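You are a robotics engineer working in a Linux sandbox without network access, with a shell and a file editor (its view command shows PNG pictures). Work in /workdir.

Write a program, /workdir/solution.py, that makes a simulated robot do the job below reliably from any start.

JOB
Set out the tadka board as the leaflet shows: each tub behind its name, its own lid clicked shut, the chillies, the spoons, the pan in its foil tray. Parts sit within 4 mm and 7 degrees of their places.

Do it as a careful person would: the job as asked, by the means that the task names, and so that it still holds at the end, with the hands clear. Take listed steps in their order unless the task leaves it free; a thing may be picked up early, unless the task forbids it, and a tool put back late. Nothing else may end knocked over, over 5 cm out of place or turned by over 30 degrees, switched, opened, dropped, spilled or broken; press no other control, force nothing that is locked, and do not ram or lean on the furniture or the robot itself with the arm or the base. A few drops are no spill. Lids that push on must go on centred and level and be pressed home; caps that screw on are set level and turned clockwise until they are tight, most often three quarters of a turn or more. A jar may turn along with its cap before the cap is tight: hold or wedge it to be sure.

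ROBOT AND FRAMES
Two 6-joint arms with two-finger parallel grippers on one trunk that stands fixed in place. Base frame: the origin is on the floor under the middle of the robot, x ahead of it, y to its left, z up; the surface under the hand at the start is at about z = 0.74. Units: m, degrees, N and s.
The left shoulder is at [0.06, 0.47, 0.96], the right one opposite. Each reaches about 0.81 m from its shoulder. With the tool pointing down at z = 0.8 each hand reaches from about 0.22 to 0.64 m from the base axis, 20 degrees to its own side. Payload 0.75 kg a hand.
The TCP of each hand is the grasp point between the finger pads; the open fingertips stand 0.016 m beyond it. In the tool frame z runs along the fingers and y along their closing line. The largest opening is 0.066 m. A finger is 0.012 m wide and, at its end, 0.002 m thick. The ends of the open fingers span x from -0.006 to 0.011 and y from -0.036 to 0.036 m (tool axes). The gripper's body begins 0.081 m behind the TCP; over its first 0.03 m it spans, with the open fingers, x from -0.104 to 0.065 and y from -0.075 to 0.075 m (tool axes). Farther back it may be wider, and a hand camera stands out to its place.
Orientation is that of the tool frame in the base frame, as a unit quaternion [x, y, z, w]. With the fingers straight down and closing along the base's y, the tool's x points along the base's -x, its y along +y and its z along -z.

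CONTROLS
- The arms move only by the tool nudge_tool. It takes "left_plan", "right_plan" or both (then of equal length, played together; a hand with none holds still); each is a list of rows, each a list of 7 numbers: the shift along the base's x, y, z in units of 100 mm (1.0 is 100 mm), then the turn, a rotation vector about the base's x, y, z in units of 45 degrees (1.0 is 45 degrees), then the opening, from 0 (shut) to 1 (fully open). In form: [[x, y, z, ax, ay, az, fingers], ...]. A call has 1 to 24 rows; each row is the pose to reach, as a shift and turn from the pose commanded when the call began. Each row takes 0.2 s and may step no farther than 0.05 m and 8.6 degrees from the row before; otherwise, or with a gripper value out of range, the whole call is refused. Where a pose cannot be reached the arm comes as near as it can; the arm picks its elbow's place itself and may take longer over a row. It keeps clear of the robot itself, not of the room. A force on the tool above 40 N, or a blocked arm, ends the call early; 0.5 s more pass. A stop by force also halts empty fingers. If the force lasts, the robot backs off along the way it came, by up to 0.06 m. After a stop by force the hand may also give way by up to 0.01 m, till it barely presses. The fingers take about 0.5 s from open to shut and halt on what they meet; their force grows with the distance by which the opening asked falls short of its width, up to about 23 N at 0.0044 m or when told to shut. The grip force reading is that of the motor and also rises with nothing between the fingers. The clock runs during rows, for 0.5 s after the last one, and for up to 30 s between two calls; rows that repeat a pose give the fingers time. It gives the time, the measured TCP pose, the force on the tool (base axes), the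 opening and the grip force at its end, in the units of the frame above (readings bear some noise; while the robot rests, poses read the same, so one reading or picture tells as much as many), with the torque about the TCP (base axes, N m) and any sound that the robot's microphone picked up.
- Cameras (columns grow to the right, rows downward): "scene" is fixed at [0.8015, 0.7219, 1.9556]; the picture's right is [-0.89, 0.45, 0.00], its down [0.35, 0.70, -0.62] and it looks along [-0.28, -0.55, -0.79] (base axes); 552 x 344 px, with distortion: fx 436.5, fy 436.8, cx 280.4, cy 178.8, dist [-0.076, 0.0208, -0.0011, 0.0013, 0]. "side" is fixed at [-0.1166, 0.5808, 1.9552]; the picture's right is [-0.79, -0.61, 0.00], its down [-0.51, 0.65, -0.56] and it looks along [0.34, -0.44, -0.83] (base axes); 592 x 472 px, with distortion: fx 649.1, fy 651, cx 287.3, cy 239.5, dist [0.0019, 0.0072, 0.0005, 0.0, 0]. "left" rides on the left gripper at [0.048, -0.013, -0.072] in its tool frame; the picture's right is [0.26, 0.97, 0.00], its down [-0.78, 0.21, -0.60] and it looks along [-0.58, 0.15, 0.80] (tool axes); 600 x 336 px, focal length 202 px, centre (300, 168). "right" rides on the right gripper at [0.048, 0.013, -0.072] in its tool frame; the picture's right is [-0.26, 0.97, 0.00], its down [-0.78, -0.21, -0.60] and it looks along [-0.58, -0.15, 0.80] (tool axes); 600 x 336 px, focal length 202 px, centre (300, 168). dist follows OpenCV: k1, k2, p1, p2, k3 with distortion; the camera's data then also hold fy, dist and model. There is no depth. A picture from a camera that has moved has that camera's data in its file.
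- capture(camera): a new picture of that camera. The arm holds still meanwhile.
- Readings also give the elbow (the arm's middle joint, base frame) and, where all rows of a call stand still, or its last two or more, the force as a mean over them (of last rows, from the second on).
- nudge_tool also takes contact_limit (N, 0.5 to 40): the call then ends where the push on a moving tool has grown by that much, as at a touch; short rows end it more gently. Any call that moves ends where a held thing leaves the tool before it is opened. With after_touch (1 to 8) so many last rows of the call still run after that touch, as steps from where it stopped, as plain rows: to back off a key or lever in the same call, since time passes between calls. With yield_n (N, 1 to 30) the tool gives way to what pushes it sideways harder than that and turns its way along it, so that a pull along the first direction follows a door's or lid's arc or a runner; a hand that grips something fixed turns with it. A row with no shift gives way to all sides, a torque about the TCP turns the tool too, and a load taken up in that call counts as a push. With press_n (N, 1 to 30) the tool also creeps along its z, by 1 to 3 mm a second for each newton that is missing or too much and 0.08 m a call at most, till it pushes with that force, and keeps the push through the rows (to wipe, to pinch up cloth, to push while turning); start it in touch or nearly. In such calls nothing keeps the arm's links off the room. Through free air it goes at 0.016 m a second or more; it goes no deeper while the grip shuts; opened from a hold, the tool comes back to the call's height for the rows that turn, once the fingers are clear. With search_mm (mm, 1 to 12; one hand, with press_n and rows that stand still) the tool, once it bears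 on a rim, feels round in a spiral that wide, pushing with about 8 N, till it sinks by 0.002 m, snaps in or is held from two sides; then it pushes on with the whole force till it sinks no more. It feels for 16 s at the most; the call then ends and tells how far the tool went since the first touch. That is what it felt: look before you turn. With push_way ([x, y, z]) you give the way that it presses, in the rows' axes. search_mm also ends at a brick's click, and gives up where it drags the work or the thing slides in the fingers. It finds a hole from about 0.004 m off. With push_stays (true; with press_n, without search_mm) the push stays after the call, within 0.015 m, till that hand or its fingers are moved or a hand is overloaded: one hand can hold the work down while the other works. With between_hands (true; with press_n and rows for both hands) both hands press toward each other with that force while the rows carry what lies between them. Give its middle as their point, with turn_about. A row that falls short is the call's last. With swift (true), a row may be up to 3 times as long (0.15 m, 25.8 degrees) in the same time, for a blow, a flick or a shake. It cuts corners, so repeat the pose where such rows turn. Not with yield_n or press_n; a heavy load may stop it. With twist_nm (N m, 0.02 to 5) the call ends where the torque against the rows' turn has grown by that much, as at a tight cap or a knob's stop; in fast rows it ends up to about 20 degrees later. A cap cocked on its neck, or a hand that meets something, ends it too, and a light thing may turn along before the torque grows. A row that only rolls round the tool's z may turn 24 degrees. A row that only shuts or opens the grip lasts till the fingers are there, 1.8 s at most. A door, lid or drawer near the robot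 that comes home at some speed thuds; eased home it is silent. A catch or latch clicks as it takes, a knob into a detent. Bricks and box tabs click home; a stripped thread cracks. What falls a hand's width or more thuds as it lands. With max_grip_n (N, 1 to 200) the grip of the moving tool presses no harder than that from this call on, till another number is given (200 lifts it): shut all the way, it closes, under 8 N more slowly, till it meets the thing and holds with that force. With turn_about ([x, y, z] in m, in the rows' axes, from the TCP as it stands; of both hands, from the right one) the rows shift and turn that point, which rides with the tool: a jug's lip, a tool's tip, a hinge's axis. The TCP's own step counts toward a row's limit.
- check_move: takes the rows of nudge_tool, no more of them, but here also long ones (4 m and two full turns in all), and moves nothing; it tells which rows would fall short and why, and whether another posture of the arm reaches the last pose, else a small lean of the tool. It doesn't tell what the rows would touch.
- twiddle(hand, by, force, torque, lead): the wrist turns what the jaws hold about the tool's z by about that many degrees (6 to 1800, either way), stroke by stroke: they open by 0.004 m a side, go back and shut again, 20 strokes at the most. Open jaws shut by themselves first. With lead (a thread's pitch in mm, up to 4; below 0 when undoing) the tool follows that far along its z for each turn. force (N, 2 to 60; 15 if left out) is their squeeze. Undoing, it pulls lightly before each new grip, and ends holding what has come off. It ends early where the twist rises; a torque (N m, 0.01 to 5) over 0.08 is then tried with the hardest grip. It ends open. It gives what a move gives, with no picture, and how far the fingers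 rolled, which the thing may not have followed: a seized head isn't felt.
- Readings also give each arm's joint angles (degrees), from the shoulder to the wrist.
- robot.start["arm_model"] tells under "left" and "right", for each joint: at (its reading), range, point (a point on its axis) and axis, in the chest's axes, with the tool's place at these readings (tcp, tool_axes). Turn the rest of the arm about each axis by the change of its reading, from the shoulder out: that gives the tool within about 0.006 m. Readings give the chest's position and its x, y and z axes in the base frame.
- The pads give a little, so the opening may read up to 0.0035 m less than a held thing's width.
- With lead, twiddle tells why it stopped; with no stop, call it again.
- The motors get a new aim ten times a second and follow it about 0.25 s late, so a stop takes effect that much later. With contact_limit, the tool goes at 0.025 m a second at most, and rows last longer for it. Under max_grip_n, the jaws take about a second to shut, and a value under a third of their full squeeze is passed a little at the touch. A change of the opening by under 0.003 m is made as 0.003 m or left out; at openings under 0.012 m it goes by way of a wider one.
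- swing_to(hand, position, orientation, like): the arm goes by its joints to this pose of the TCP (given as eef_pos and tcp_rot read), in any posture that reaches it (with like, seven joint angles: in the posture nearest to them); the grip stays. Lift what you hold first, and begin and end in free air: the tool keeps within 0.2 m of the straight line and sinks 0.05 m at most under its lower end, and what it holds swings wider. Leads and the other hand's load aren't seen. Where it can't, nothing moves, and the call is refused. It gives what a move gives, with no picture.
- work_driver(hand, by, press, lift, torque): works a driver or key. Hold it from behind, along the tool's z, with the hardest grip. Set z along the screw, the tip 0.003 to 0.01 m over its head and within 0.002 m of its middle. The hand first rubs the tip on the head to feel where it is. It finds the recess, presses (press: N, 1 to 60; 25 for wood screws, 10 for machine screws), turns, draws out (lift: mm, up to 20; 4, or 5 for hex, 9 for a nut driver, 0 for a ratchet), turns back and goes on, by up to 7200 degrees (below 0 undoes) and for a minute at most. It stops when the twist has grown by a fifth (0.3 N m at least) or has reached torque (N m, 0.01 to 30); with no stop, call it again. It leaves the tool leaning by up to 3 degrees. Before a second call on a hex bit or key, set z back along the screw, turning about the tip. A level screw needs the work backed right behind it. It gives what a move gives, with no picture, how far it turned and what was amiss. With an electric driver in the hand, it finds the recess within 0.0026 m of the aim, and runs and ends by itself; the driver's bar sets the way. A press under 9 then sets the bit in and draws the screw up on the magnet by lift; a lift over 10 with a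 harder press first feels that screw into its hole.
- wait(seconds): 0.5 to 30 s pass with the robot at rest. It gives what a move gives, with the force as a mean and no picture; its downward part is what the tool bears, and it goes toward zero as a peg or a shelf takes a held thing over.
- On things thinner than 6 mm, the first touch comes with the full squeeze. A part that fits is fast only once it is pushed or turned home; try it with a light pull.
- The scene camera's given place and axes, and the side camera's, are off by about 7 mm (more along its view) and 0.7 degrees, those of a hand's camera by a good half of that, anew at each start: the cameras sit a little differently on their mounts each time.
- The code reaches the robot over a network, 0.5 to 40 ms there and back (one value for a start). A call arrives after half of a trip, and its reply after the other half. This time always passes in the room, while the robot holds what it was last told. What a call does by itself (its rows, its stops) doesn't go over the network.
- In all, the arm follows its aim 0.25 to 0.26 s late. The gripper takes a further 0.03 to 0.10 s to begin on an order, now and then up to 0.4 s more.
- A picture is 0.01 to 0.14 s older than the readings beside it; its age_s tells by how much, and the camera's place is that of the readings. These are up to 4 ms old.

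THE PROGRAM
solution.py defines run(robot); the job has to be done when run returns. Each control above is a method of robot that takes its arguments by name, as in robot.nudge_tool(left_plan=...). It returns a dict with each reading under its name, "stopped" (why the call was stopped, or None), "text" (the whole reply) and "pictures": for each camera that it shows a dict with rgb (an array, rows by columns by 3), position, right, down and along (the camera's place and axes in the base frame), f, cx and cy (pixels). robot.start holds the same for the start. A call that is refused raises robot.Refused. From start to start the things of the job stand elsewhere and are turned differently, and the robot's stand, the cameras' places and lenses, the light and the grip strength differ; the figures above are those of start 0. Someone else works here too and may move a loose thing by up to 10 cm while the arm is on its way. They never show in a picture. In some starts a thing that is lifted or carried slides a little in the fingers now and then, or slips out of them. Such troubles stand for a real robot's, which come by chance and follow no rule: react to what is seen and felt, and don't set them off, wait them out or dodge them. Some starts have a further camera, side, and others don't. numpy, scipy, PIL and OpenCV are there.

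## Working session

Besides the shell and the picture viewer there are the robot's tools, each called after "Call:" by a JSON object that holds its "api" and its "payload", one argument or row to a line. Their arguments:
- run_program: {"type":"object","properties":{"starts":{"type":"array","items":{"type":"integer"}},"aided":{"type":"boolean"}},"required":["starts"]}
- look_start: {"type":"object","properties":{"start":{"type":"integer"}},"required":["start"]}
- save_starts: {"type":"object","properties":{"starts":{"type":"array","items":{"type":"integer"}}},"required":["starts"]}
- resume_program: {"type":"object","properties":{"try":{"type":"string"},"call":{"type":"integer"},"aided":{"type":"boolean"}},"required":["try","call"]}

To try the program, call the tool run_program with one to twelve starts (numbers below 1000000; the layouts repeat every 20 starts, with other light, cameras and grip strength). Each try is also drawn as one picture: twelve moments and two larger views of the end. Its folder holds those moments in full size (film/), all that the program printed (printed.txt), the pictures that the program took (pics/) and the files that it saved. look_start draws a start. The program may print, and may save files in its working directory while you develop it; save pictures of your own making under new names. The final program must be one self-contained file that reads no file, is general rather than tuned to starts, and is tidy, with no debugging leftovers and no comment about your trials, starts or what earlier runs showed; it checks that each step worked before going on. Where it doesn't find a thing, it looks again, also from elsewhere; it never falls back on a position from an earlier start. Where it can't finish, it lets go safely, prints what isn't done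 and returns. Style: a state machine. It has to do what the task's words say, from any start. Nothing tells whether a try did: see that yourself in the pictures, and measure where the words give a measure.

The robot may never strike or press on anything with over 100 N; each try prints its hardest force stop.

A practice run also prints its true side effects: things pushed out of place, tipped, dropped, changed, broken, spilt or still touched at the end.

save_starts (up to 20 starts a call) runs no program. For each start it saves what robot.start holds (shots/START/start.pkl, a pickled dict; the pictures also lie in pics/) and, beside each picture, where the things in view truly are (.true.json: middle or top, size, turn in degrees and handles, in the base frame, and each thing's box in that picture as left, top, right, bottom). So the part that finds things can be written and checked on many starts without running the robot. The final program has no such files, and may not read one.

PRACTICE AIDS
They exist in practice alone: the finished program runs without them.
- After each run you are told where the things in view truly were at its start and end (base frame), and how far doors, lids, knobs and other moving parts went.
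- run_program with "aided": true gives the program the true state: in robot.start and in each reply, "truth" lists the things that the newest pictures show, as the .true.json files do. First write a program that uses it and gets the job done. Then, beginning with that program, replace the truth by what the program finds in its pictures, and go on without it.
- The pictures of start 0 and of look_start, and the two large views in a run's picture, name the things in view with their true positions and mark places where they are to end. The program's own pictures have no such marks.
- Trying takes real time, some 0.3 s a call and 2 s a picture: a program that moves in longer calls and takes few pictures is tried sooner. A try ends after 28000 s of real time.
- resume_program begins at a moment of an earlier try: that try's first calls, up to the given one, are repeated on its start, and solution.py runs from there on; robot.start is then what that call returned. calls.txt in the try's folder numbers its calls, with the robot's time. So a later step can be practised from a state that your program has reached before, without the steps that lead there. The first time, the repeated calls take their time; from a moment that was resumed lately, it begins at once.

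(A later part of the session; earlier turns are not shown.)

```bash
cd /workdir; cat src/30_arm.py; echo ------; cat exp/x22.py; echo ------; cat exp/x23.py; echo -----; cat exp/truthlog.py
```

```text
# ----------------------------------------------------------------------------------------------
# The arms: where they truly are, and how to bring their soft joints to a pose.
# ----------------------------------------------------------------------------------------------
def kalman(covariance, jacobian, miss, noise):
    """The correction of a filter's state for one measurement, and the covariance after it."""
    gain = np.linalg.solve(jacobian @ covariance @ jacobian.T + noise, jacobian @ covariance).T
    keep = np.eye(len(covariance)) - gain @ jacobian
    return gain @ miss, keep @ covariance @ keep.T + gain @ noise @ gain.T


def lever(offset):
    """Carries a twist over to a point that lies this offset away."""
    matrix = np.eye(6)
    matrix[3:, :3] = np.cross(np.eye(3), offset).T
    return matrix


def read_tool(hand, reply):
    return pose(reply[hand + "_eef_pos"], Rotation.from_quat(reply[hand + "_tcp_rot"]).as_matrix())


def read_camera(picture):
    axes = np.array([picture["right"], picture["down"], picture["along"]]).T
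    return pose(picture["position"], Rotation.from_matrix(axes).as_matrix())


class Calibration:
    """Learns the errors of joint readings, arm bases and camera mounts, and where the board lies."""
    FIRST = {"left": 0, "right": 18}
    BOARD = slice(36, 39)

    def __init__(self, start):
        self.mounts = {hand: inverse(read_tool(hand, start)) @ read_camera(start["pictures"][hand])
                       for hand in SIDES}
        self.state = np.zeros(39)
        joints = np.array([0.9, 0.7, 0.7, 2.8, 1.0, 1.5]) * DEG
        base = np.r_[[0.3 * DEG] * 3, [1.5 * MM] * 3]
        mount = np.r_[[0.4 * DEG] * 3, 4 * MM, 4 * MM, 7 * MM]
        self.covariance = np.diag(np.r_[joints, base, mount, joints, base, mount, 1, 1, 1] ** 2)
        self.loosen_board(0.0)

    def errors(self, hand):
        """The joint offsets, the base's twist and the mount's twist."""
        return self.state[self.FIRST[hand]:][:18].reshape(3, 6)

    @property
    def board(self):
        x, y, yaw = self.state[self.BOARD]
        return pose([x, y, BOARD_TOP], rot_z(yaw))

    def loosen_board(self, shift, place=None):
        """Keeps what was learnt so far, but allows that the board has moved by about this much."""
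        if place is not None:
            self.state[self.BOARD] = place[0, 3], place[1, 3], yaw_of(place)
        self.covariance[self.BOARD, self.BOARD] += np.diag([shift, shift, shift / 0.15]) ** 2
        self.prior, self.information, self.sightings = self.state.copy(), np.linalg.inv(self.covariance), []

    def base(self, hand):
        return twisted(np.eye(4), self.errors(hand)[1], shoulder(hand))

    def tool(self, hand, q):
        return self.base(hand) @ forward(hand, q + self.errors(hand)[0])[0]

    def joints(self, hand, tool):
        return joints_for(hand, inverse(self.base(hand)) @ tool) - self.errors(hand)[0]

    def mount(self, hand):
        return twisted(self.mounts[hand], self.errors(hand)[2], self.mounts[hand][:3, 3])

    def camera(self, hand, q):
        return self.tool(hand, q) @ self.mount(hand)

    def camera_jacobian(self, hand, q, mount_only=False):
        tool, joints = forward(hand, q + self.errors(hand)[0])
        eye = self.camera(hand, q)[:3, 3]
        jacobian = np.zeros((6, len(self.state)))
        block = jacobian[:, self.FIRST[hand]:][:, :18]
        block[:, 12:] = np.kron(np.eye(2), tool[:3, :3])
        if not mount_only:
            block[:, :6] = lever(eye - tool[:3, 3]) @ joints
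            block[:, 6:12] = lever(eye - shoulder(hand))
            jacobian[:, self.BOARD] = -lever(eye - self.board[:3, 3])[:, [3, 4, 2]]
        return jacobian

    def doubt(self, hand, q):
        """The covariance of the camera's twist against the board."""
        jacobian = self.camera_jacobian(hand, q)
        return jacobian @ self.covariance @ jacobian.T

    def learn(self, view, fit, mount_only=False):
        """Takes in the board, or the hand's own fingers, as fitted in a view."""
        hand, q, carry = view.hand, view.q, lever(view.eye - fit.centre)
        noise = 2 * carry @ fit.covariance @ carry.T + spread(0.08 * DEG, 0.3 * MM)
        if not mount_only:
            miss = twist_between(self.camera(hand, q), self.board @ inverse(fit.place) @ view.camera)
            if miss @ np.linalg.solve(self.doubt(hand, q) + noise, miss) > 60:
                self.loosen_board(norm(miss[3:]) + 0.15 * norm(miss[:3]))
        else:
            turn = np.kron(np.eye(2), self.tool(hand, q)[:3, :3])
            noise = turn @ noise @ turn.T
        self.sightings.append((hand, q, mount_only, inverse(fit.place) @ view.camera, np.linalg.inv(noise)))
        for round_ in range(3):
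            normal, pull = self.information.copy(), self.information @ (self.prior - self.state)
            for hand, q, mount_only, camera, information in self.sightings:
                landmark = self.tool(hand, q) if mount_only else self.board
                miss = twist_between(self.camera(hand, q), landmark @ camera)
                trust = 1 / max(1.0, miss @ information @ miss / 20) if round_ else 1.0
                jacobian = self.camera_jacobian(hand, q, mount_only)
                normal += trust * jacobian.T @ information @ jacobian
                pull += trust * jacobian.T @ information @ miss
            self.covariance = np.linalg.inv(normal)
            self.state = self.state + self.covariance @ pull


class Servo:
    """Tracks the pose that an arm is told to hold, and how far each joint sags and trails behind it."""
    SAG = np.array([0.0, -1.0, -0.5, 0.0, 0.25, 0.0]) * DEG
    PLAY = np.array([0.1, 0.76, 0.47, 0.15, 0.2, 0.11]) * DEG
    STILL = 0.1 * DEG
    STIFFNESS = np.array([43.0, 265.0, 227.0, 10.0, 37.0, 10.0])

    def __init__(self, hand, q):
        self.hand = hand
        self.sag, self.play = self.SAG.copy(), self.PLAY.copy()
        self.aim = forward(hand, q + self.sag)[0]
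        self.covariance = np.diag(np.r_[[0.7 * DEG] * 3, [4 * MM] * 3, 0.5 * self.PLAY, 0.2 * self.PLAY] ** 2)

    def aim_for(self, q, change):
        """What to ask for so that the joints, moving by `change`, come to rest at q."""
        return forward(self.hand, q + self.sag + self.play * np.clip(change / self.STILL, -1, 1))[0]

    def bend(self, q, push):
        """How far the joints give when the tool pushes with this force."""
        return push @ forward(self.hand, q)[1][3:] / self.STIFFNESS

    def loosen(self, sag=0.0, aim=0.0):
        self.covariance += np.diag(np.r_[np.zeros(3), [aim] * 3, sag * self.PLAY, np.zeros(6)] ** 2)

    def lose_track(self, q):
        self.aim = forward(self.hand, q + self.sag)[0]
        self.loosen(aim=6 * MM)

    def learn(self, q, change, travel):
        """Takes in where the joints came to rest in free air after a last move by `change`."""
        self.loosen(sag=0.05 + 0.7 * math.sqrt(travel))
        lag = joints_for(self.hand, self.aim) - q - self.sag
        moved = np.abs(change) > 1.5 * self.STILL
        way = np.where(moved, np.sign(change), np.sign(lag))
        taut = moved | (np.abs(lag) > self.play)
        if np.abs(lag).max() > 4 * DEG:
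            self.lose_track(q)
            return
        if not taut.any():
            return
        per_twist = np.linalg.pinv(forward(self.hand, q)[1], 0.01)
        noise = per_twist @ spread(0.14 * DEG, 0.5 * MM) @ per_twist.T + np.eye(6) * (0.03 * DEG) ** 2
        jacobian = np.c_[-per_twist[:, :3] @ self.aim[:3, :3], -per_twist[:, 3:], np.eye(6), np.diag(way)]
        step, self.covariance = kalman(self.covariance, jacobian[taut], (lag - way * self.play)[taut],
                                       noise[np.ix_(taut, taut)])
        self.aim = pose(self.aim[:3, 3] + step[3:6], self.aim[:3, :3] @ from_rotvec(step[:3]))
        self.sag = self.sag + step[6:12]
        self.play = np.clip(self.play + step[12:], 0.4 * self.PLAY, 2 * self.PLAY)


def heading_of(hand, tool):
    """The tool's heading, counted so that the wrist needn't pass its stop between two headings."""
    x, y, _ = tool[:3, 3] - shoulder(hand)
    outward = math.atan2(y, x)
    return outward + wrap(yaw_of(tool[:3, :3] @ rot_y(math.pi)) - outward)


def between(hand, first, second, share):
    """A pose on the straight way between two, with heading and lean changing evenly."""
    headings = [heading_of(hand, tool) for tool in (first, second)]
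    leans = [pose(tool[:3, 3], rot_z(-heading) @ tool[:3, :3]) for tool, heading in zip((first, second), headings)]
    middle = blend(*leans, share)
    return pose(middle[:3, 3], rot_z(headings[0] + share * (headings[1] - headings[0])) @ middle[:3, :3])


def steps_along(hand, corners, stride):
    """Poses along the corners, at most a stride apart, that set out and arrive gently."""
    lengths = []
    for first, second in zip(corners, corners[1:]):
        turn = abs(heading_of(hand, second) - heading_of(hand, first))
        turn += abs(tilt_of(second) - tilt_of(first))
        twist = twist_between(first, second)
        lengths.append(max(norm(twist[3:]) / stride, max(turn, norm(twist[:3])) / min(6 * DEG, 5 * stride)))
    steps = []
    for first, second, length in zip(corners, corners[1:], lengths):
        count = math.ceil(length + 1) if length > 1 else 1
        pace = np.minimum(1.0, 0.5 * np.minimum(np.arange(count) + 1, count - np.arange(count)))
        steps += [between(hand, first, second, share) for share in np.cumsum(pace) / pace.sum()]
    return steps


class Setback(Exception):
    """A step has not worked."""


class Slip(Setback):
    """The held thing has shifted in the fingers, or left them."""


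class Arm:
    """One arm, moved in true coordinates."""

    def __init__(self, robot, hand, calibration):
        self.robot, self.hand, self.calibration = robot, hand, calibration
        self.clicked = False
        self.read(robot.start)
        self.servo = Servo(hand, self.q)
        self.opening = self.width

    def read(self, reply):
        side = -SIDES[self.hand]
        angles = np.radians(reply[self.hand + "_joint angles"])[[0, 1, 3, 4, 5, 6]] * [side, 1, 1, side, 1, side]
        tool, jacobian = forward(self.hand, angles)
        weights = np.r_[[0.7] * 3, [12.0] * 3]
        jacobian, miss = jacobian * weights[:, None], twist_between(tool, read_tool(self.hand, reply)) * weights
        self.q = angles + np.linalg.solve(jacobian.T @ jacobian + np.eye(6), jacobian.T @ miss)
        self.width, self.grip = reply[self.hand + "_gripper_width"], reply[self.hand + "_grip_force"]
        self.reply = reply
        self.clicked |= any(sound in str(reply.get("heard")) for sound in ("snap", "click"))

    @property
    def tool(self):
        return self.calibration.tool(self.hand, self.q)

    def joints(self, tools):
        return self.calibration.joints(self.hand, np.asarray(tools))

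    def can_follow(self, tools):
        joints = self.joints(tools)
        return slack(joints).min() > 0 and np.abs(np.diff(joints, axis=0)).max(initial=0) < 40 * DEG

    def aims_along(self, tools, push=NO_PUSH):
        joints = np.vstack([self.q, self.joints(tools)])
        changes = np.diff(joints, axis=0)
        for k in range(1, len(changes)):
            changes[k] += 0.7 * np.clip(changes[k - 1], -self.servo.STILL, self.servo.STILL)
        return [self.servo.aim_for(q + self.servo.bend(q, push), change)
                for q, change in zip(joints[1:], changes)], changes[-1]

    def rows(self, aims):
        share = min(1.0, self.opening / FULL_OPENING)
        twists = [twist_between(self.servo.aim, aim) for aim in aims]
        return [np.r_[twist[3:] / 0.1, twist[:3] / (45 * DEG), share].tolist() for twist in twists]

    def send(self, aims, **options):
        """Plays the aims in as many calls as they need."""
        spaced = [self.servo.aim]
        for aim in aims:
            last, twist = spaced[-1], twist_between(spaced[-1], aim)
            count = 1 + int(max(norm(twist[:3]) / (8.4 * DEG), norm(twist[3:]) / 0.048))
            spaced += [blend(last, aim, (k + 1) / count) for k in range(count)]
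        del spaced[0]
        while spaced:
            count = min(24, len(spaced))
            while norm(to_rotvec(spaced[count - 1][:3, :3] @ self.servo.aim[:3, :3].T)) > 140 * DEG:
                count -= 1
            batch, spaced = spaced[:count], spaced[count:]
            self.read(self.robot.nudge_tool(**{self.hand + "_plan": self.rows(batch)}, **options))
            self.servo.aim = batch[-1]
            self.check_reply()

    def check_reply(self):
        why = self.reply["stopped"] or "out of reach" * ("out of reach" in self.reply["text"])
        if why:
            self.servo.lose_track(self.q)
            raise (Slip if "left the tool" in why else Setback)(why)

    def move(self, *corners, stride=0.03, free=True, push=NO_PUSH):
        """Goes along straight lines through the corners. Unless `free`, the tool may touch things."""
        before, tools = self.q, steps_along(self.hand, [self.tool, *corners], stride)
        aims, change = self.aims_along(tools, push)
        self.send(aims)
        if free:
            if len(tools) <= 2:
                change = (self.q - before) * ((self.q - before) * change > 0)
            self.servo.learn(self.q, change, np.abs(self.q - before).max())

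    def settle(self, target, sideways=0.7 * MM, height=1.2 * MM, tries=4):
        """Corrects the tool till it rests at the target, and tells whether it does."""
        for left in range(tries, -1, -1):
            miss = twist_between(self.tool, target)
            if norm(miss[3:5]) < sideways and abs(miss[5]) < height and norm(miss[:3]) < 0.7 * DEG + sideways / 0.13:
                return True
            if left:
                self.move(target)
        return False

    def push_down(self, contact, force):
        """Presses straight down with about this force where the tool, at the pose `contact`, is borne."""
        q = self.joints(contact)
        bend = self.servo.bend(q, -force * UP)
        aim = self.servo.aim_for(q + bend, bend)
        self.send([blend(self.servo.aim, aim, 0.5), aim])

    def relax(self):
        """Asks for the pose that the tool has, so that it stops pushing on what it touches."""
        self.send([self.servo.aim_for(self.q, np.zeros(6))])

    def within_reach(self, tool):
        """The pose, or one close by and no lower that is clear of the joints' stops and of the stretched arm."""
        steps = np.vstack([np.eye(6), -np.eye(6)[:5]]) * np.repeat([2 * DEG, 6 * MM], 3)
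        for _ in range(10):
            if slack(self.joints(tool)) < LEAST_SLACK:
                tool = max((twisted(tool, step, tool[:3, 3]) for step in steps), key=lambda to: slack(self.joints(to)))
        return tool

    def limber_up(self):
        if slack(self.q) < LEAST_SLACK / 2:
            self.send([self.servo.aim_for(self.joints(self.within_reach(self.tool)), np.zeros(6))])

    def swing_home(self):
        """Goes back by its joints to where it stood at first."""
        home = {name: self.robot.start[f"{self.hand}_{reading}"] for name, reading in
                (("position", "eef_pos"), ("orientation", "tcp_rot"), ("like", "joint angles"))}
        self.read(self.robot.swing_to(hand=self.hand, **home))
        self.servo.lose_track(self.q)

    def set_opening(self, opening, rows=1, **options):
        self.opening = opening
        self.send([self.servo.aim] * rows, **options)

    def nip(self, most):
        """Closes on a thin wall again and again till it is just held. The jaws stop up to a millimetre off
        what is asked, and squeeze with their whole force if the wall stops them much short of that."""
        wall = 4.5 * MM
        for attempt in range(36):
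            opening = max(2.4 * MM, wall - (0.15 + 0.012 * attempt) * MM)
            with contextlib.suppress(Slip):
                self.set_opening((12 - attempt % 5) * MM, max_grip_n=200)
                self.set_opening(opening, rows=2)
            if self.grip > max(1.8, 3.0 - 0.06 * attempt):
                break
            wall = (wall + self.width) / 2 if self.grip > 0.8 else min(wall, self.width)
        with contextlib.suppress(Slip):
            self.set_opening(opening, max_grip_n=most)

    def picture(self):
        return self.robot.capture(camera=self.hand)["pictures"][self.hand]

    def view(self, picture, q):
        """A picture that was taken at these joint angles, with the fingers left out."""
        view = View(picture, self.calibration.camera(self.hand, q), self.hand, q)
        cover_fingers(view, self.calibration.tool(self.hand, q), self.width)
        return view

    def calibrate_mount(self, pictures):
        view, fit = fit_fingers(pictures, self.calibration.mounts[self.hand])
        view.hand, view.q = self.hand, self.q
        if fit.share > 0.6:
            self.calibration.learn(view, fit, mount_only=True)


def move_together(arms, paths):
    """Takes both tools along their paths in step."""
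    aims = [arm.aims_along(path)[0] for arm, path in zip(arms, paths)]
    for first in range(0, len(aims[0]), 24):
        batches = [some[first:first + 24] for some in aims]
        reply = arms[0].robot.nudge_tool(**{arm.hand + "_plan": arm.rows(batch) for arm, batch in zip(arms, batches)})
        for arm, batch in zip(arms, batches):
            arm.read(reply)
            arm.servo.aim = batch[-1]
        if reply["stopped"]:
            for arm in arms:
                arm.servo.lose_track(arm.q)
            return
------
_bb=Job.bring_board
def _x(s):
    for p in s.scene.parts:
        if p is not s.scene.foil: s.tries[p]=MOST_TRIES
    return _bb(s)
Job.bring_board=_x
Job.inspect=lambda s: State.END
_MAX=420
def _T(s,name):
    for n,k,r in s.robot.log[::-1]:
        for t in r.get('truth') or []:
            if name in t['name']: return t
def _ft(s):
    t,b=_T(s,'foil'),_T(s,'board')
    return t and b and '%d/%dy%d'%(round(t['centre'][2]*1000-765),t['tilt'],(t['yaw']-b['yaw'])%22.5)
def _tip(s,arm):
    p=apply(inverse(s.scene.board.place@s.scene.foil.goal)@arm.tool,FINGER_EDGES[1])/MM
    return '(%.1f %.1f)'%(norm(p[:2]),p[2])
Foil.POKES=Foil.LOW_SIDE+np.radians([0,20,0])
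def _coax(self):
    foil, scene = self.part, self.scene
    self.tries[foil, State.COAX] += 1
    if self.tries[foil, State.COAX]>3: return State.END
    options = [(arm, skew, np.array([foil.poke(side, skew * DEG, 0.5) for side in foil.POKES]))
               for arm in self.arms for skew in (0, -15, 15, -30, 30)]
    scores = [ease(arm, scene.board.place @ pokes[:, -1], 0.0, [], scene.obstacles(foil)).min() / (15 + abs(skew))
              for arm, skew, pokes in options]
    arm, sk, pokes = options[np.argmax(scores)]
    self.transfer.arm = arm
    self.take_turn(arm)
    self.travel(arm, raised(scene.board.place @ pokes[0, 0], 0.04))
    self.look(arm)
    arm.set_opening(0.0, rows=2, max_grip_n=10)
    out=[arm.hand[0],sk,_ft(self)]
    for above, before, against in scene.board.place @ pokes:
        push=POKE_FORCE * unit(against[:3, 3] - before[:3, 3])
        with contextlib.suppress(Slip):
            arm.move(above, blend(before, above, 0.15), stride=0.012, free=False)
            arm.settle(before, 1.5 * MM, 0.7 * MM, 3)
            arm.move(against, stride=0.003, free=False, push=push); out+=['|',_tip(self,arm),_ft(self)]
            arm.move(raised(against,4.5*MM), stride=0.01, free=False, push=push); out+=[_tip(self,arm),_ft(self)]
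        with contextlib.suppress(Slip):
            arm.move(raised(before, 4.5*MM), above, stride=0.008, free=False); out+=[_ft(self)]
    print('P',*out)
    self.calibration.loosen_board(1 * MM)
    arm.move(raised(above, 0.04), stride=0.02)
    return State.CHECK
Job.coax=_coax
------
_bb=Job.bring_board
def _x(s):
    for p in s.scene.parts:
        if p is not s.scene.foil: s.tries[p]=MOST_TRIES
    return _bb(s)
Job.bring_board=_x
def _end(s):
    s.scene.steps=[]; return State.END
Job.inspect=_end
_MAX=420
def _T(s,name):
    for n,k,r in s.robot.log[::-1]:
        for t in r.get('truth') or []:
            if name in t['name']: return t
def _ft(s):
    t,b=_T(s,'foil'),_T(s,'board')
    return t and b and '%d/%dy%d'%(round(t['centre'][2]*1000-765),t['tilt'],(t['yaw']-b['yaw'])%22.5)
def _tip(s,arm):
    p=apply(inverse(s.scene.board.place@s.scene.foil.goal)@arm.tool,FINGER_EDGES[1])/MM
    return '(%.1f %.1f)'%(norm(p[:2]),p[2])

def _bd(s): return np.array(_T(s,'board')['centre'][:2])*1000
def _pk(foil,side,skew,flip,radius,level):
    out = bearings(side)
    rotation = from_rotvec(np.cross(out, UP) * (14 * DEG + abs(skew) / 3)) @ tool_rotation(side + math.pi + skew, 0)
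    return foil.goal @ pose((radius * out + level * UP) * MM, rotation) @ pose(-FINGER_EDGES[1])
def _coax(self):
    foil, scene = self.part, self.scene
    self.tries[foil, State.COAX] += 1
    n=self.tries[foil, State.COAX]; _log(f'COAX foil tray #{len(self.robot.log)-1}')
    if n>3: return _end(self)
    side=foil.LOW_SIDE+[0,10,20,0][n]*DEG
    out=scene.board.place[:3,:3]@bearings(side)
    options = [(arm, skew) for arm in self.arms for skew in (0, -15, 15, -30, 30)]
    scores=[]
    for arm,skew in options:
        t=scene.board.place@_pk(foil,side,skew*DEG,0,57,7)
        soft=abs(np.cross(unit((t[:3,3]-shoulder(arm.hand))*(1,1,0)),out)[2])
        scores.append(ease(arm,t[None],0.0,[],scene.obstacles(foil))[0]/(15+abs(skew))*(soft**4+.001))
    arm, sk = options[np.argmax(scores)]
    self.transfer.arm = arm
    self.take_turn(arm)
    P=lambda r,z: scene.board.place@_pk(foil,side,sk*DEG,0,r,z)
    self.travel(arm, raised(P(46,24), 0.04))
    self.look(arm)
    arm.set_opening(0.0, rows=2, max_grip_n=10)
    o=[arm.hand[0],sk,_ft(self)]; b0=_bd(self)
    arm.move(P(46,24),P(50,12), stride=0.012, free=False)
    arm.settle(P(51,11), 1.5 * MM, 1 * MM, 2)
    dz=0
    for f,z in ((.6,11),(1,8.5),(1,7),(2,7),(3,7),(4,7),(2,7),(.3,8)):
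        with contextlib.suppress(Slip):
            arm.move(P(57,z+dz), stride=0.01, free=False, push=f*out)
        zz=apply(inverse(scene.board.place@foil.goal)@arm.tool,FINGER_EDGES[1])[2]/MM
        dz=np.clip(dz+.6*(z-zz),-2,2)
        o+=[f'|{f}',_tip(self,arm),_ft(self)]
    with contextlib.suppress(Slip):
        arm.move(P(52,10),P(46,24), stride=0.008, free=False); o+=['|',_ft(self)]
    print('P',*o,'board',(_bd(self)-b0).round())
    self.calibration.loosen_board(2 * MM)
    arm.move(raised(P(46,24), 0.04), stride=0.02)
    return State.CHECK
Job.coax=_coax
-----
def _T(s,name):
    for n,k,r in s.robot.log[::-1]:
        for t in r.get('truth') or []:
            if name in t['name']: return t
def _ft(s):
    t,b=_T(s,'foil'),_T(s,'board')
    return t and b and '%d/%dy%d'%(round(t['centre'][2]*1000-765),t['tilt'],(t['yaw']-b['yaw'])%22.5)
_mv=Arm.move
def _move(s,*a,**k):
    r=_mv(s,*a,**k); j=_J[0]
    if 'push' in k:
        p=apply(inverse(j.scene.board.place@j.scene.foil.goal)@s.tool,FINGER_EDGES[1])/MM
        j.pk=getattr(j,'pk',[])+['(%.1f %.1f)'%(norm(p[:2]),p[2]),_ft(j)]
    elif k.get('stride')==.008 and getattr(j,'pk',0): j.pk+=[_ft(j),'|']
    return r
Arm.move=_move
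_ck=Job.check
def _check(s):
    if s.part is s.scene.foil: _log('  POKES',*getattr(s,'pk',[]),'now',_ft(s)); s.pk=[]
    return _ck(s)
Job.check=_check
```

```bash
cd /workdir; grep -h "^P " runs/076_start*/printed.txt | cut -c1-260; grep -n "HOLE_DEPTH\|FINGER_EDGES\|FINGERTIP =" src/10_geometry.py src/24_gripper.py src/25_board.py | head; cat dev/trace.py
```

```text
P l 0 7/6y11 | (57.4 8.3) 5/5y11 (57.9 12.8) 5/5y11 6/6y11 | (58.4 6.8) 0/0y12 (58.6 9.4) 0/0y12 1/0y12 | (58.3 6.2) 1/0y12 (58.7 9.4) 0/0y12 1/0y12
P l 0 9/8y13 | (55.7 8.2) 7/6y14 (57.3 11.6) 5/5y13 6/5y13 | (57.3 7.9) 5/5y13 (57.6 11.1) 5/5y13 6/5y13 | (57.2 9.3) 6/4y13 (58.1 9.8) 5/4y13 1/0y12
P l 0 9/8y10 | (55.8 8.1) 7/6y9 (56.4 11.1) 6/6y9 6/6y9 | (57.1 7.4) 1/0y9 (58.3 8.8) 0/0y9 1/0y11 | (57.9 7.2) 1/0y11 (58.2 8.2) 1/0y11 0/0y12
P l 0 9/5y14 | (54.9 8.3) 8/7y13 (57.0 13.2) 8/7y13 8/7y12 | (57.8 7.8) 6/6y13 (58.4 10.7) 6/6y13 7/6y11 | (57.7 7.6) 5/5y11 (59.1 7.7) 0/0y12 0/0y12
P l 0 7/6y11 | (57.1 8.2) 1/0y10 (57.0 13.0) 0/0y10 0/0y12 | (57.6 6.6) 1/0y12 (57.7 11.2) 0/0y11 0/0y12 | (57.9 6.7) 1/0y12 (57.8 11.1) 1/0y12 1/0y12
P l 0 6/6y13 | (56.3 7.4) 5/5y13 (56.6 9.8) 6/5y12 6/6y12 | (56.4 7.6) 5/5y12 (57.4 11.3) 6/5y12 6/5y12 | (56.4 10.1) 7/4y13 (56.5 13.3) 7/4y13 7/4y13
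P l 0 7/4y13 | (55.1 8.5) 8/7y13 (58.5 9.7) 6/5y13 6/6y12 | (57.6 7.7) 6/5y12 (58.8 8.2) 6/5y12 6/5y12 | (58.5 7.3) 5/5y12 (58.9 8.0) 5/4y12 5/5y11
P l 0 6/6y11 | (56.8 10.2) 5/5y11 (57.4 16.4) 6/5y11 6/6y11 | (57.1 8.0) 5/4y12 (57.5 12.2) 1/0y12 1/0y12 | (57.2 7.3) 1/0y11 (57.6 12.3) 1/0y11 1/0y12
P l 0 7/6y11 | (56.5 8.3) 5/4y10 (56.3 8.2) 5/4y9 5/4y9 | (56.9 6.6) 1/0y10 (57.0 9.6) 0/0y9 0/0y9 | (56.6 6.5) 0/0y9 (56.6 9.1) 0/0y9 0/0y9
P l 0 9/5y10 | (55.3 8.9) 7/7y8 (56.4 12.9) 7/6y8 7/6y8 | (57.0 7.8) 5/5y8 (57.7 9.4) 0/0y9 1/1y10 | (58.4 6.8) 1/0y12 (58.2 10.0) 1/0y11 1/0y12
P l 0 6/5y12 | (57.4 7.8) 0/0y12 (57.6 11.0) 0/0y12 1/0y12 | (57.8 6.7) 0/0y11 (58.1 10.6) 0/0y11 1/0y12 | (58.4 7.0) 0/0y12 (58.5 11.1) 0/0y12 1/0y12
P l 0 10/6y12 | (56.5 9.2) 6/6y14 (57.0 13.4) 6/5y14 6/6y13 | (56.7 8.0) 6/6y14 (57.8 9.0) 5/5y12 6/6y12 | (57.0 7.6) 5/4y12 (59.9 8.3) 1/0y12 1/0y12
src/24_gripper.py:7:FINGERTIP = np.array([0.0042, 0.0, 0.0155])
src/24_gripper.py:9:FINGER_EDGES = np.array([[14.7, 14.4, -14], [8.9, 0.1, 16.3], [-0.4, -0.65, 14.3], [-18.05, 4.2, -35]]) * MM
src/24_gripper.py:52:    for side, (outer, front, back, inner) in zip((1, -1), on_fingers(FINGER_EDGES, width)):
src/25_board.py:14:HOLE_DEPTH = 0.0138

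# ---- development only: tracing -------------------------------------------------------------
import pickle, time, traceback, copy
_F=open('log.txt','w'); _SNAP=[]; _REC=[]; _J=[None]; _FITS=[]
np.set_printoptions(precision=1,suppress=True,linewidth=200)
import builtins
def _log(*a): builtins.print(*a,file=_F,flush=True)
import io,zlib
class _P(pickle.Pickler):
    def persistent_id(s,o):
        if isinstance(o,Rec): return '@robot'
        if isinstance(o,type) and o.__module__==__name__: return o.__name__
        if isinstance(o,dict) and 'pictures' in o: return ('@reply',{k:v for k,v in o.items() if k!='pictures'})
def _dumps(o): b=io.BytesIO(); _P(b).dump(o); return zlib.compress(b.getvalue(),1)
def _loads(b,robot):
    u=pickle.Unpickler(io.BytesIO(zlib.decompress(b))) if 0 else type('U',(pickle.Unpickler,),{'persistent_load':lambda s,p: robot if p=='@robot' else p[1] if isinstance(p,tuple) else globals()[p]})(io.BytesIO(zlib.decompress(b)))
    return u.load()
def _fmt(tw): return f"r{(tw[:3]/DEG).round(1)} s{(tw[3:]/MM).round(1)}"
def _wrap(cls,name,after):
    f=getattr(cls,name)
    def g(s,*a,**k):
        before=after(s,None,None,*a,**k); r=f(s,*a,**k)
        try: after(s,before if before is not None else True,r,*a,**k)
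        except Exception as e: _log('  trace',name,repr(e)[:60])
        return r
    setattr(cls,name,g)
_fo=fit_outline
def fit_outline(*a,**k):
    r=_fo(*a,**k); _FITS.append(r); del _FITS[:-30]; return r
def _state(name):
    f=getattr(Job,name)
    def g(s):
        R=s.robot; c=time.process_time()
        if name in('choose','plan'):
            _SNAP.append((len(R.log)-1,len(_REC),name,_dumps(s.__dict__)))
        if name!='choose': _log(f"{name.upper()} {s.part.name if s.part else ''} #{len(R.log)-1} t{max(a.reply['time'] for a in s.arms):.0f}")
        try: r=f(s)
        except Exception as e: _log('  !!',type(e).__name__,str(e)[:80]); raise
        if name=='plan' and r is State.APPROACH:
            t=s.transfer; tl=s.part.place@t.grasp; m=twist_between(s.part.goal,t.target)
            _log(f"  {t.arm.hand} head {heading_of(t.arm.hand,tl)/DEG:.0f}->{heading_of(t.arm.hand,s.scene.board.place@t.target@t.grasp)/DEG:.0f} lean {180-tilt_of(tl)/DEG:.0f}{'' if tl[2,0]<=0 else 'neg'} off {norm(m[3:])/MM:.0f}mm {norm(m[:3])/DEG:.0f}d cpu {time.process_time()-c:.1f}")
        if name in('survey','find'): _log('  missing',[t.name for t in (*s.scene.parts,s.scene.holder,*s.scene.mats) if t.place is None],f'cpu {time.process_time()-c:.0f}')
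        if name in('survey','bring_board') and s.scene.board.place is not None: b=s.scene.board.place; _log(f"  board {b[0,3]:.3f} {b[1,3]:.3f} {yaw_of(b)/DEG:.1f} cpu {time.process_time()-c:.0f}")
        if name=='grasp': _log(f"  w {s.transfer.arm.width/MM:.1f} g {s.transfer.arm.reply[s.transfer.arm.hand+'_grip_force']}")
        return r
    setattr(Job,name,g)
for _n in State:
    if _n is not State.END: _state(_n.name.lower())
def _pic(s,b,r):
    if b is not None: j=_J[0]; _REC.append(dict(hand=s.hand,q=s.q.copy(),width=s.width,call=len(j.robot.log)-1,part=j.part.name if j.part else None,held=None if j.held is None else j.held.copy(),taken=j.taken))
_wrap(Arm,'picture',_pic)
def _look(s,b,r,arm):
    if b is not None: _REC[-1].update(camera=r.camera.copy(),tool=arm.tool,board=s.scene.board.place,places={t.name:t.place for t in (*s.scene.parts,s.scene.holder)})
_wrap(Job,'look',_look)
def _refit(s,b,r,thing,views):
    if b is None: _FITS.clear(); return thing.place
    d=twist_between(b,thing.place); m=twist_between(thing.goal,inverse(s.board.place)@thing.place)
    _log(f"  refit {thing.name} p{len(_REC)} {'ok' if r else 'FAIL'}",' '.join(f'{f.share:.2f}/{f.seen}' for f in _FITS),'change',_fmt(d),*(['miss',_fmt(m)] if s.on_board(thing.place) else []),f'legible {thing.legible}' if isinstance(thing,Tub) else '')
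_wrap(Scene,'refit',_refit)
def _held(s,b,r,*a,**k):
    if b is None: _FITS.clear()
    if b is not None: f=max((f for f in _FITS if norm(f.centre-apply(s.transfer.arm.tool,FINGERTIP))<.03),key=lambda f:f.merit); d=twist_between(s.taken@pose(inverse(s.taken)[:3,:3]@(FINGERTIP-s.taken[:3,3])),s.held@pose(inverse(s.taken)[:3,:3]@(FINGERTIP-s.taken[:3,3]))); _log(f"  held p{len(_REC)} {f.share:.2f}/{f.seen}",_fmt(d),f"w {s.transfer.arm.width/MM:.1f} board {_FITS[0].share:.2f}/{_FITS[0].seen}",f'legible {s.part.legible}' if isinstance(s.part,Tub) else '')
_wrap(Job,'see_held',_held)
def _lower(s,b,r,nudge):
    if b is not None: _log(f"  lower {nudge/MM} -> {r/MM:.1f}",_fmt(twist_between(s.way_in()[-1],s.transfer.arm.tool)),s.transfer.arm.reply[s.transfer.arm.hand+'_contact_force'])
_wrap(Job,'lower',_lower)
def _push(s,b,r,contact,force):
    if b is not None: _log(f"  push {force}",_fmt(twist_between(contact,s.tool)),s.reply[s.hand+'_contact_force'],s.reply.get('heard') or '')
_wrap(Arm,'push_down',_push)
def _read(s,b,r,reply):
    if b is not None and (reply.get("stopped") or reply.get("heard") not in(None,"snap")): _log("  EVENT",s.hand,(reply.get("stopped") or "").replace("; the commanded pose is now the measured one","")[-60:],reply.get('heard'))
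_wrap(Arm,'read',_read)
def _loosen(s,b,r,shift,place=None):
    if b is not None and shift>1.1*MM: _log(f'  loosen {shift/MM:.1f}')
_wrap(Calibration,'loosen_board',_loosen)
def _lose(s,b,r):
    if b is None and s.place is not None: _log('  LOST',s.name)
_wrap(Thing,'lose',_lose)
def _note(s,b,r,thing,views,area):
    if b is not None and _J[0].part is not None: _log('  search',thing.name,None if thing.place is None else (thing.place[:3,3]/MM).round(),'' if thing.place is None else f'tilt {tilt_of(thing.place)/DEG:.0f}')
_wrap(Scene,'search',_note)
def _REFRESH(s):
    new=Scene(s.calibration)
    for a,b in zip(s.scene.parts+[s.scene.board],new.parts+[new.board]):
        for k in ('goal','seats','tools','liking','body','load','points','middle','reach','clouds','rests'):
            if k in b.__dict__: setattr(a,k,getattr(b,k))
_init=Job.__init__; _run=run
def _newinit(s,robot):
    _J[0]=s
    if not globals().get('RESUME'): _init(s,robot)
    else:
        import base64; s.__dict__.update(_loads(base64.b64decode(RESUME),robot)); _REFRESH(s)
        Job.survey=lambda s: State.CHOOSE
        for a in s.arms: a.grip=0.
Job.__init__=_newinit
def run(robot):
    R=Rec(robot); t0=time.time()
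    try: _run(R)
    except Exception: _log(traceback.format_exc()); print(traceback.format_exc()[-600:])
    finally:
        _log(f'real {time.time()-t0:.0f}s'); R.dump(); pickle.dump(_REC,open('rec.pkl','wb')); pickle.dump(_SNAP,open('snap.pkl','wb'))
def _nip(s,b,r,*a):
    if b is None: return len(s.robot.log)
    _log('  nip',' '.join(f"{q[s.hand+'_gripper_width']/MM:.1f}/{q[s.hand+'_grip_force']:.1f}" for n,a,q in s.robot.log[b:][1::2]))
_wrap(Arm,'nip',_nip)
_PRINTED=[]
def print(*a):
    _PRINTED.append(a)
    if len(_PRINTED)<5 or not str(a[0]).startswith('Setback'): builtins.print(*(str(x).replace('Setback on trying to ','')[-150:] if str(x).startswith('Setback') else x for x in a))
def _examine(s,b,r,part,*a,**k):
    if b is not None and isinstance(part,Lid) and part.shut: _log(f"  label {wrap(yaw_of(part.base.place)-yaw_of(s.scene.board.place))/DEG:.1f} {part.base.legible}")
_wrap(Job,'examine',_examine)
```

```bash
cd /workdir/dev; cat > /tmp/e.py <<'EOF'
from ed import sub
sub('26_','''    POKES = LOW_SIDE + np.radians([0, 30, 0, 25, 10])
''','''    POKES = ((0, 8.2), (20, 7.0), (0, 6.9), (10, 6.9))          # degrees beside the low side, and mm high
''')
sub('26_','''    def poke(self, side, skew, tries):
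        """The shut fingers' poses above the wall's foot, before it and against it, in the board's frame.
        The lower they push, the better it works, so they go a little nearer to the floor at each try."""
        out = bearings(side)
        rotation = from_rotvec(np.cross(out, UP) * (14 * DEG + abs(skew) / 3)) @ tool_rotation(side + math.pi + skew, 0)
        height = max(4.8, 7.5 - 0.7 * tries) + 6 * (1 - math.cos(side - self.LOW_SIDE)) + abs(skew) / (35 * DEG)
        return np.array([self.goal @ pose((radius * out + level * UP) * MM, rotation) @ pose(-FINGER_EDGES[1])
                         for radius, level in ((46, 24), (51, height), (58.7, height))])
''','''    def poke(self, beside, height, skew):
        """The shut fingers' poses above the wall's foot, before it and against it, in the board's frame.
        They have to push well below the recess's rim, but must keep off the thin floor."""
        side = self.LOW_SIDE + beside * DEG
        out = bearings(side)
        rotation = tool_rotation(side + math.pi + skew * DEG, 0)
        rotation = from_rotvec(np.cross(out, UP) * (14 + abs(skew) / 3) * DEG) @ rotation
        height += 6 * (1 - math.cos(beside * DEG)) + abs(skew) / 35
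        return np.array([self.goal @ pose((radius * out + level * UP) * MM, rotation) @ pose(-FINGER_EDGES[1])
                         for radius, level in ((46, 24), (51, height), (58.7, height))])
''')
sub('60_','POKE_FORCE = 1.0\n','POKE_FORCES = (1.0, 1.4, 1.8, 2.2, 2.2)\n')
sub('60_','''        self.tries[foil, State.COAX] += 1
        options = [(arm, skew, np.array([foil.poke(side, skew * DEG, self.tries[foil, State.COAX]) for side in foil.POKES]))
                   for arm in self.arms for skew in (0, -15, 15, -30, 30)]
        scores = [ease(arm, scene.board.place @ pokes[:, -1], 0.0, [], scene.obstacles(foil)).min() / (15 + abs(skew))
                  for arm, skew, pokes in options]
''','''        force = POKE_FORCES[self.tries[foil, State.COAX]]
        self.tries[foil, State.COAX] += 1
        options = [(arm, skew, np.array([foil.poke(*spot, skew) for spot in foil.POKES]))
                   for arm in self.arms for skew in (0, -15, 15, -30, 30)]
        scores = [ease(arm, scene.board.place @ pokes[:, -1], 0.0, [], scene.obstacles(foil)).min() / (15 + abs(skew))
                  for arm, skew, pokes in options]
''')
sub('60_','''            with contextlib.suppress(Slip):
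                arm.move(above, blend(before, above, 0.15), stride=0.012, free=False)
                arm.settle(before, 1.5 * MM, 0.7 * MM, 3)
                arm.move(against, stride=0.003, free=False, push=POKE_FORCE * unit(against[:3, 3] - before[:3, 3]))
            with contextlib.suppress(Slip):
                arm.move(blend(before, above, 0.1), above, stride=0.008, free=False)
''','''            push = force * unit(against[:3, 3] - before[:3, 3])
            with contextlib.suppress(Slip):
                arm.move(above, blend(before, above, 0.15), stride=0.012, free=False)
                arm.settle(before, 1.5 * MM, 0.7 * MM, 2)
                arm.move(against, stride=0.003, free=False, push=push)
                arm.move(raised(against, 4.5 * MM), stride=0.01, free=False, push=push)
            with contextlib.suppress(Slip):
                arm.move(raised(before, 4.5 * MM), above, stride=0.008, free=False)
''')
sub('60_','''        return part.sits(self.scene.board.place, strict=self.tries[part] < 3 and self.tries[part, State.COAX] < 6)
''','''        strict = self.tries[part] < 3 and self.tries[part, State.COAX] < len(POKE_FORCES)
        return part.sits(self.scene.board.place, strict)
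''')
sub('60_','self.tries[part, State.COAX] < MOST_TRIES\n','self.tries[part, State.COAX] < len(POKE_FORCES)\n')
EOF
python3 /tmp/e.py; cd /workdir; python3 dev/build.py dev/trace.py exp/truthlog.py; echo "_MAX=1400" >> solution.py; python3 -c "import solution"
```

```text
Traceback (most recent call last):
  File "/tmp/e.py", line 1, in <module>
    from ed import sub
  File "/tmp/ed.py", line 1, in <module>
    s=open('exp/x2.py').read()
      ~~~~^^^^^^^^^^^^^
FileNotFoundError: [Errno 2] No such file or directory: 'exp/x2.py'
```

```bash
cd /workdir/dev; rm /tmp/ed.py; python3 - < /tmp/e.py; cd /workdir; python3 dev/build.py dev/trace.py exp/truthlog.py; echo "_MAX=1400" >> solution.py; python3 -c "import solution"; grep -n "POKE_FORCE" src/*.py; cat dev/build.py
```

```text
src/60_job.py:34:POKE_FORCES = (1.0, 1.4, 1.8, 2.2, 2.2)
src/60_job.py:207:        strict = self.tries[part] < 3 and self.tries[part, State.COAX] < len(POKE_FORCES)
src/60_job.py:470:        force = POKE_FORCES[self.tries[foil, State.COAX]]
src/60_job.py:505:            hopeful = part.jammed(scene.board.place) and self.tries[part, State.COAX] < len(POKE_FORCES)
"""build.py [experiment.py]: joins src/*.py into dev/lib.py; solution.py = lib (+ harness + experiment)"""
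import sys,glob
lib=''.join(open(f).read() for f in sorted(glob.glob('/workdir/src/*.py')))
open('/workdir/dev/lib.py','w').write(lib)
if len(sys.argv)>1:
    extra='' if sys.argv[1]=='final' else '\n'+open('/workdir/dev/harness.py').read()+'\n'+'\n'.join(open(f).read() for f in sys.argv[1:])
    open('/workdir/solution.py','w').write(lib+extra)
```

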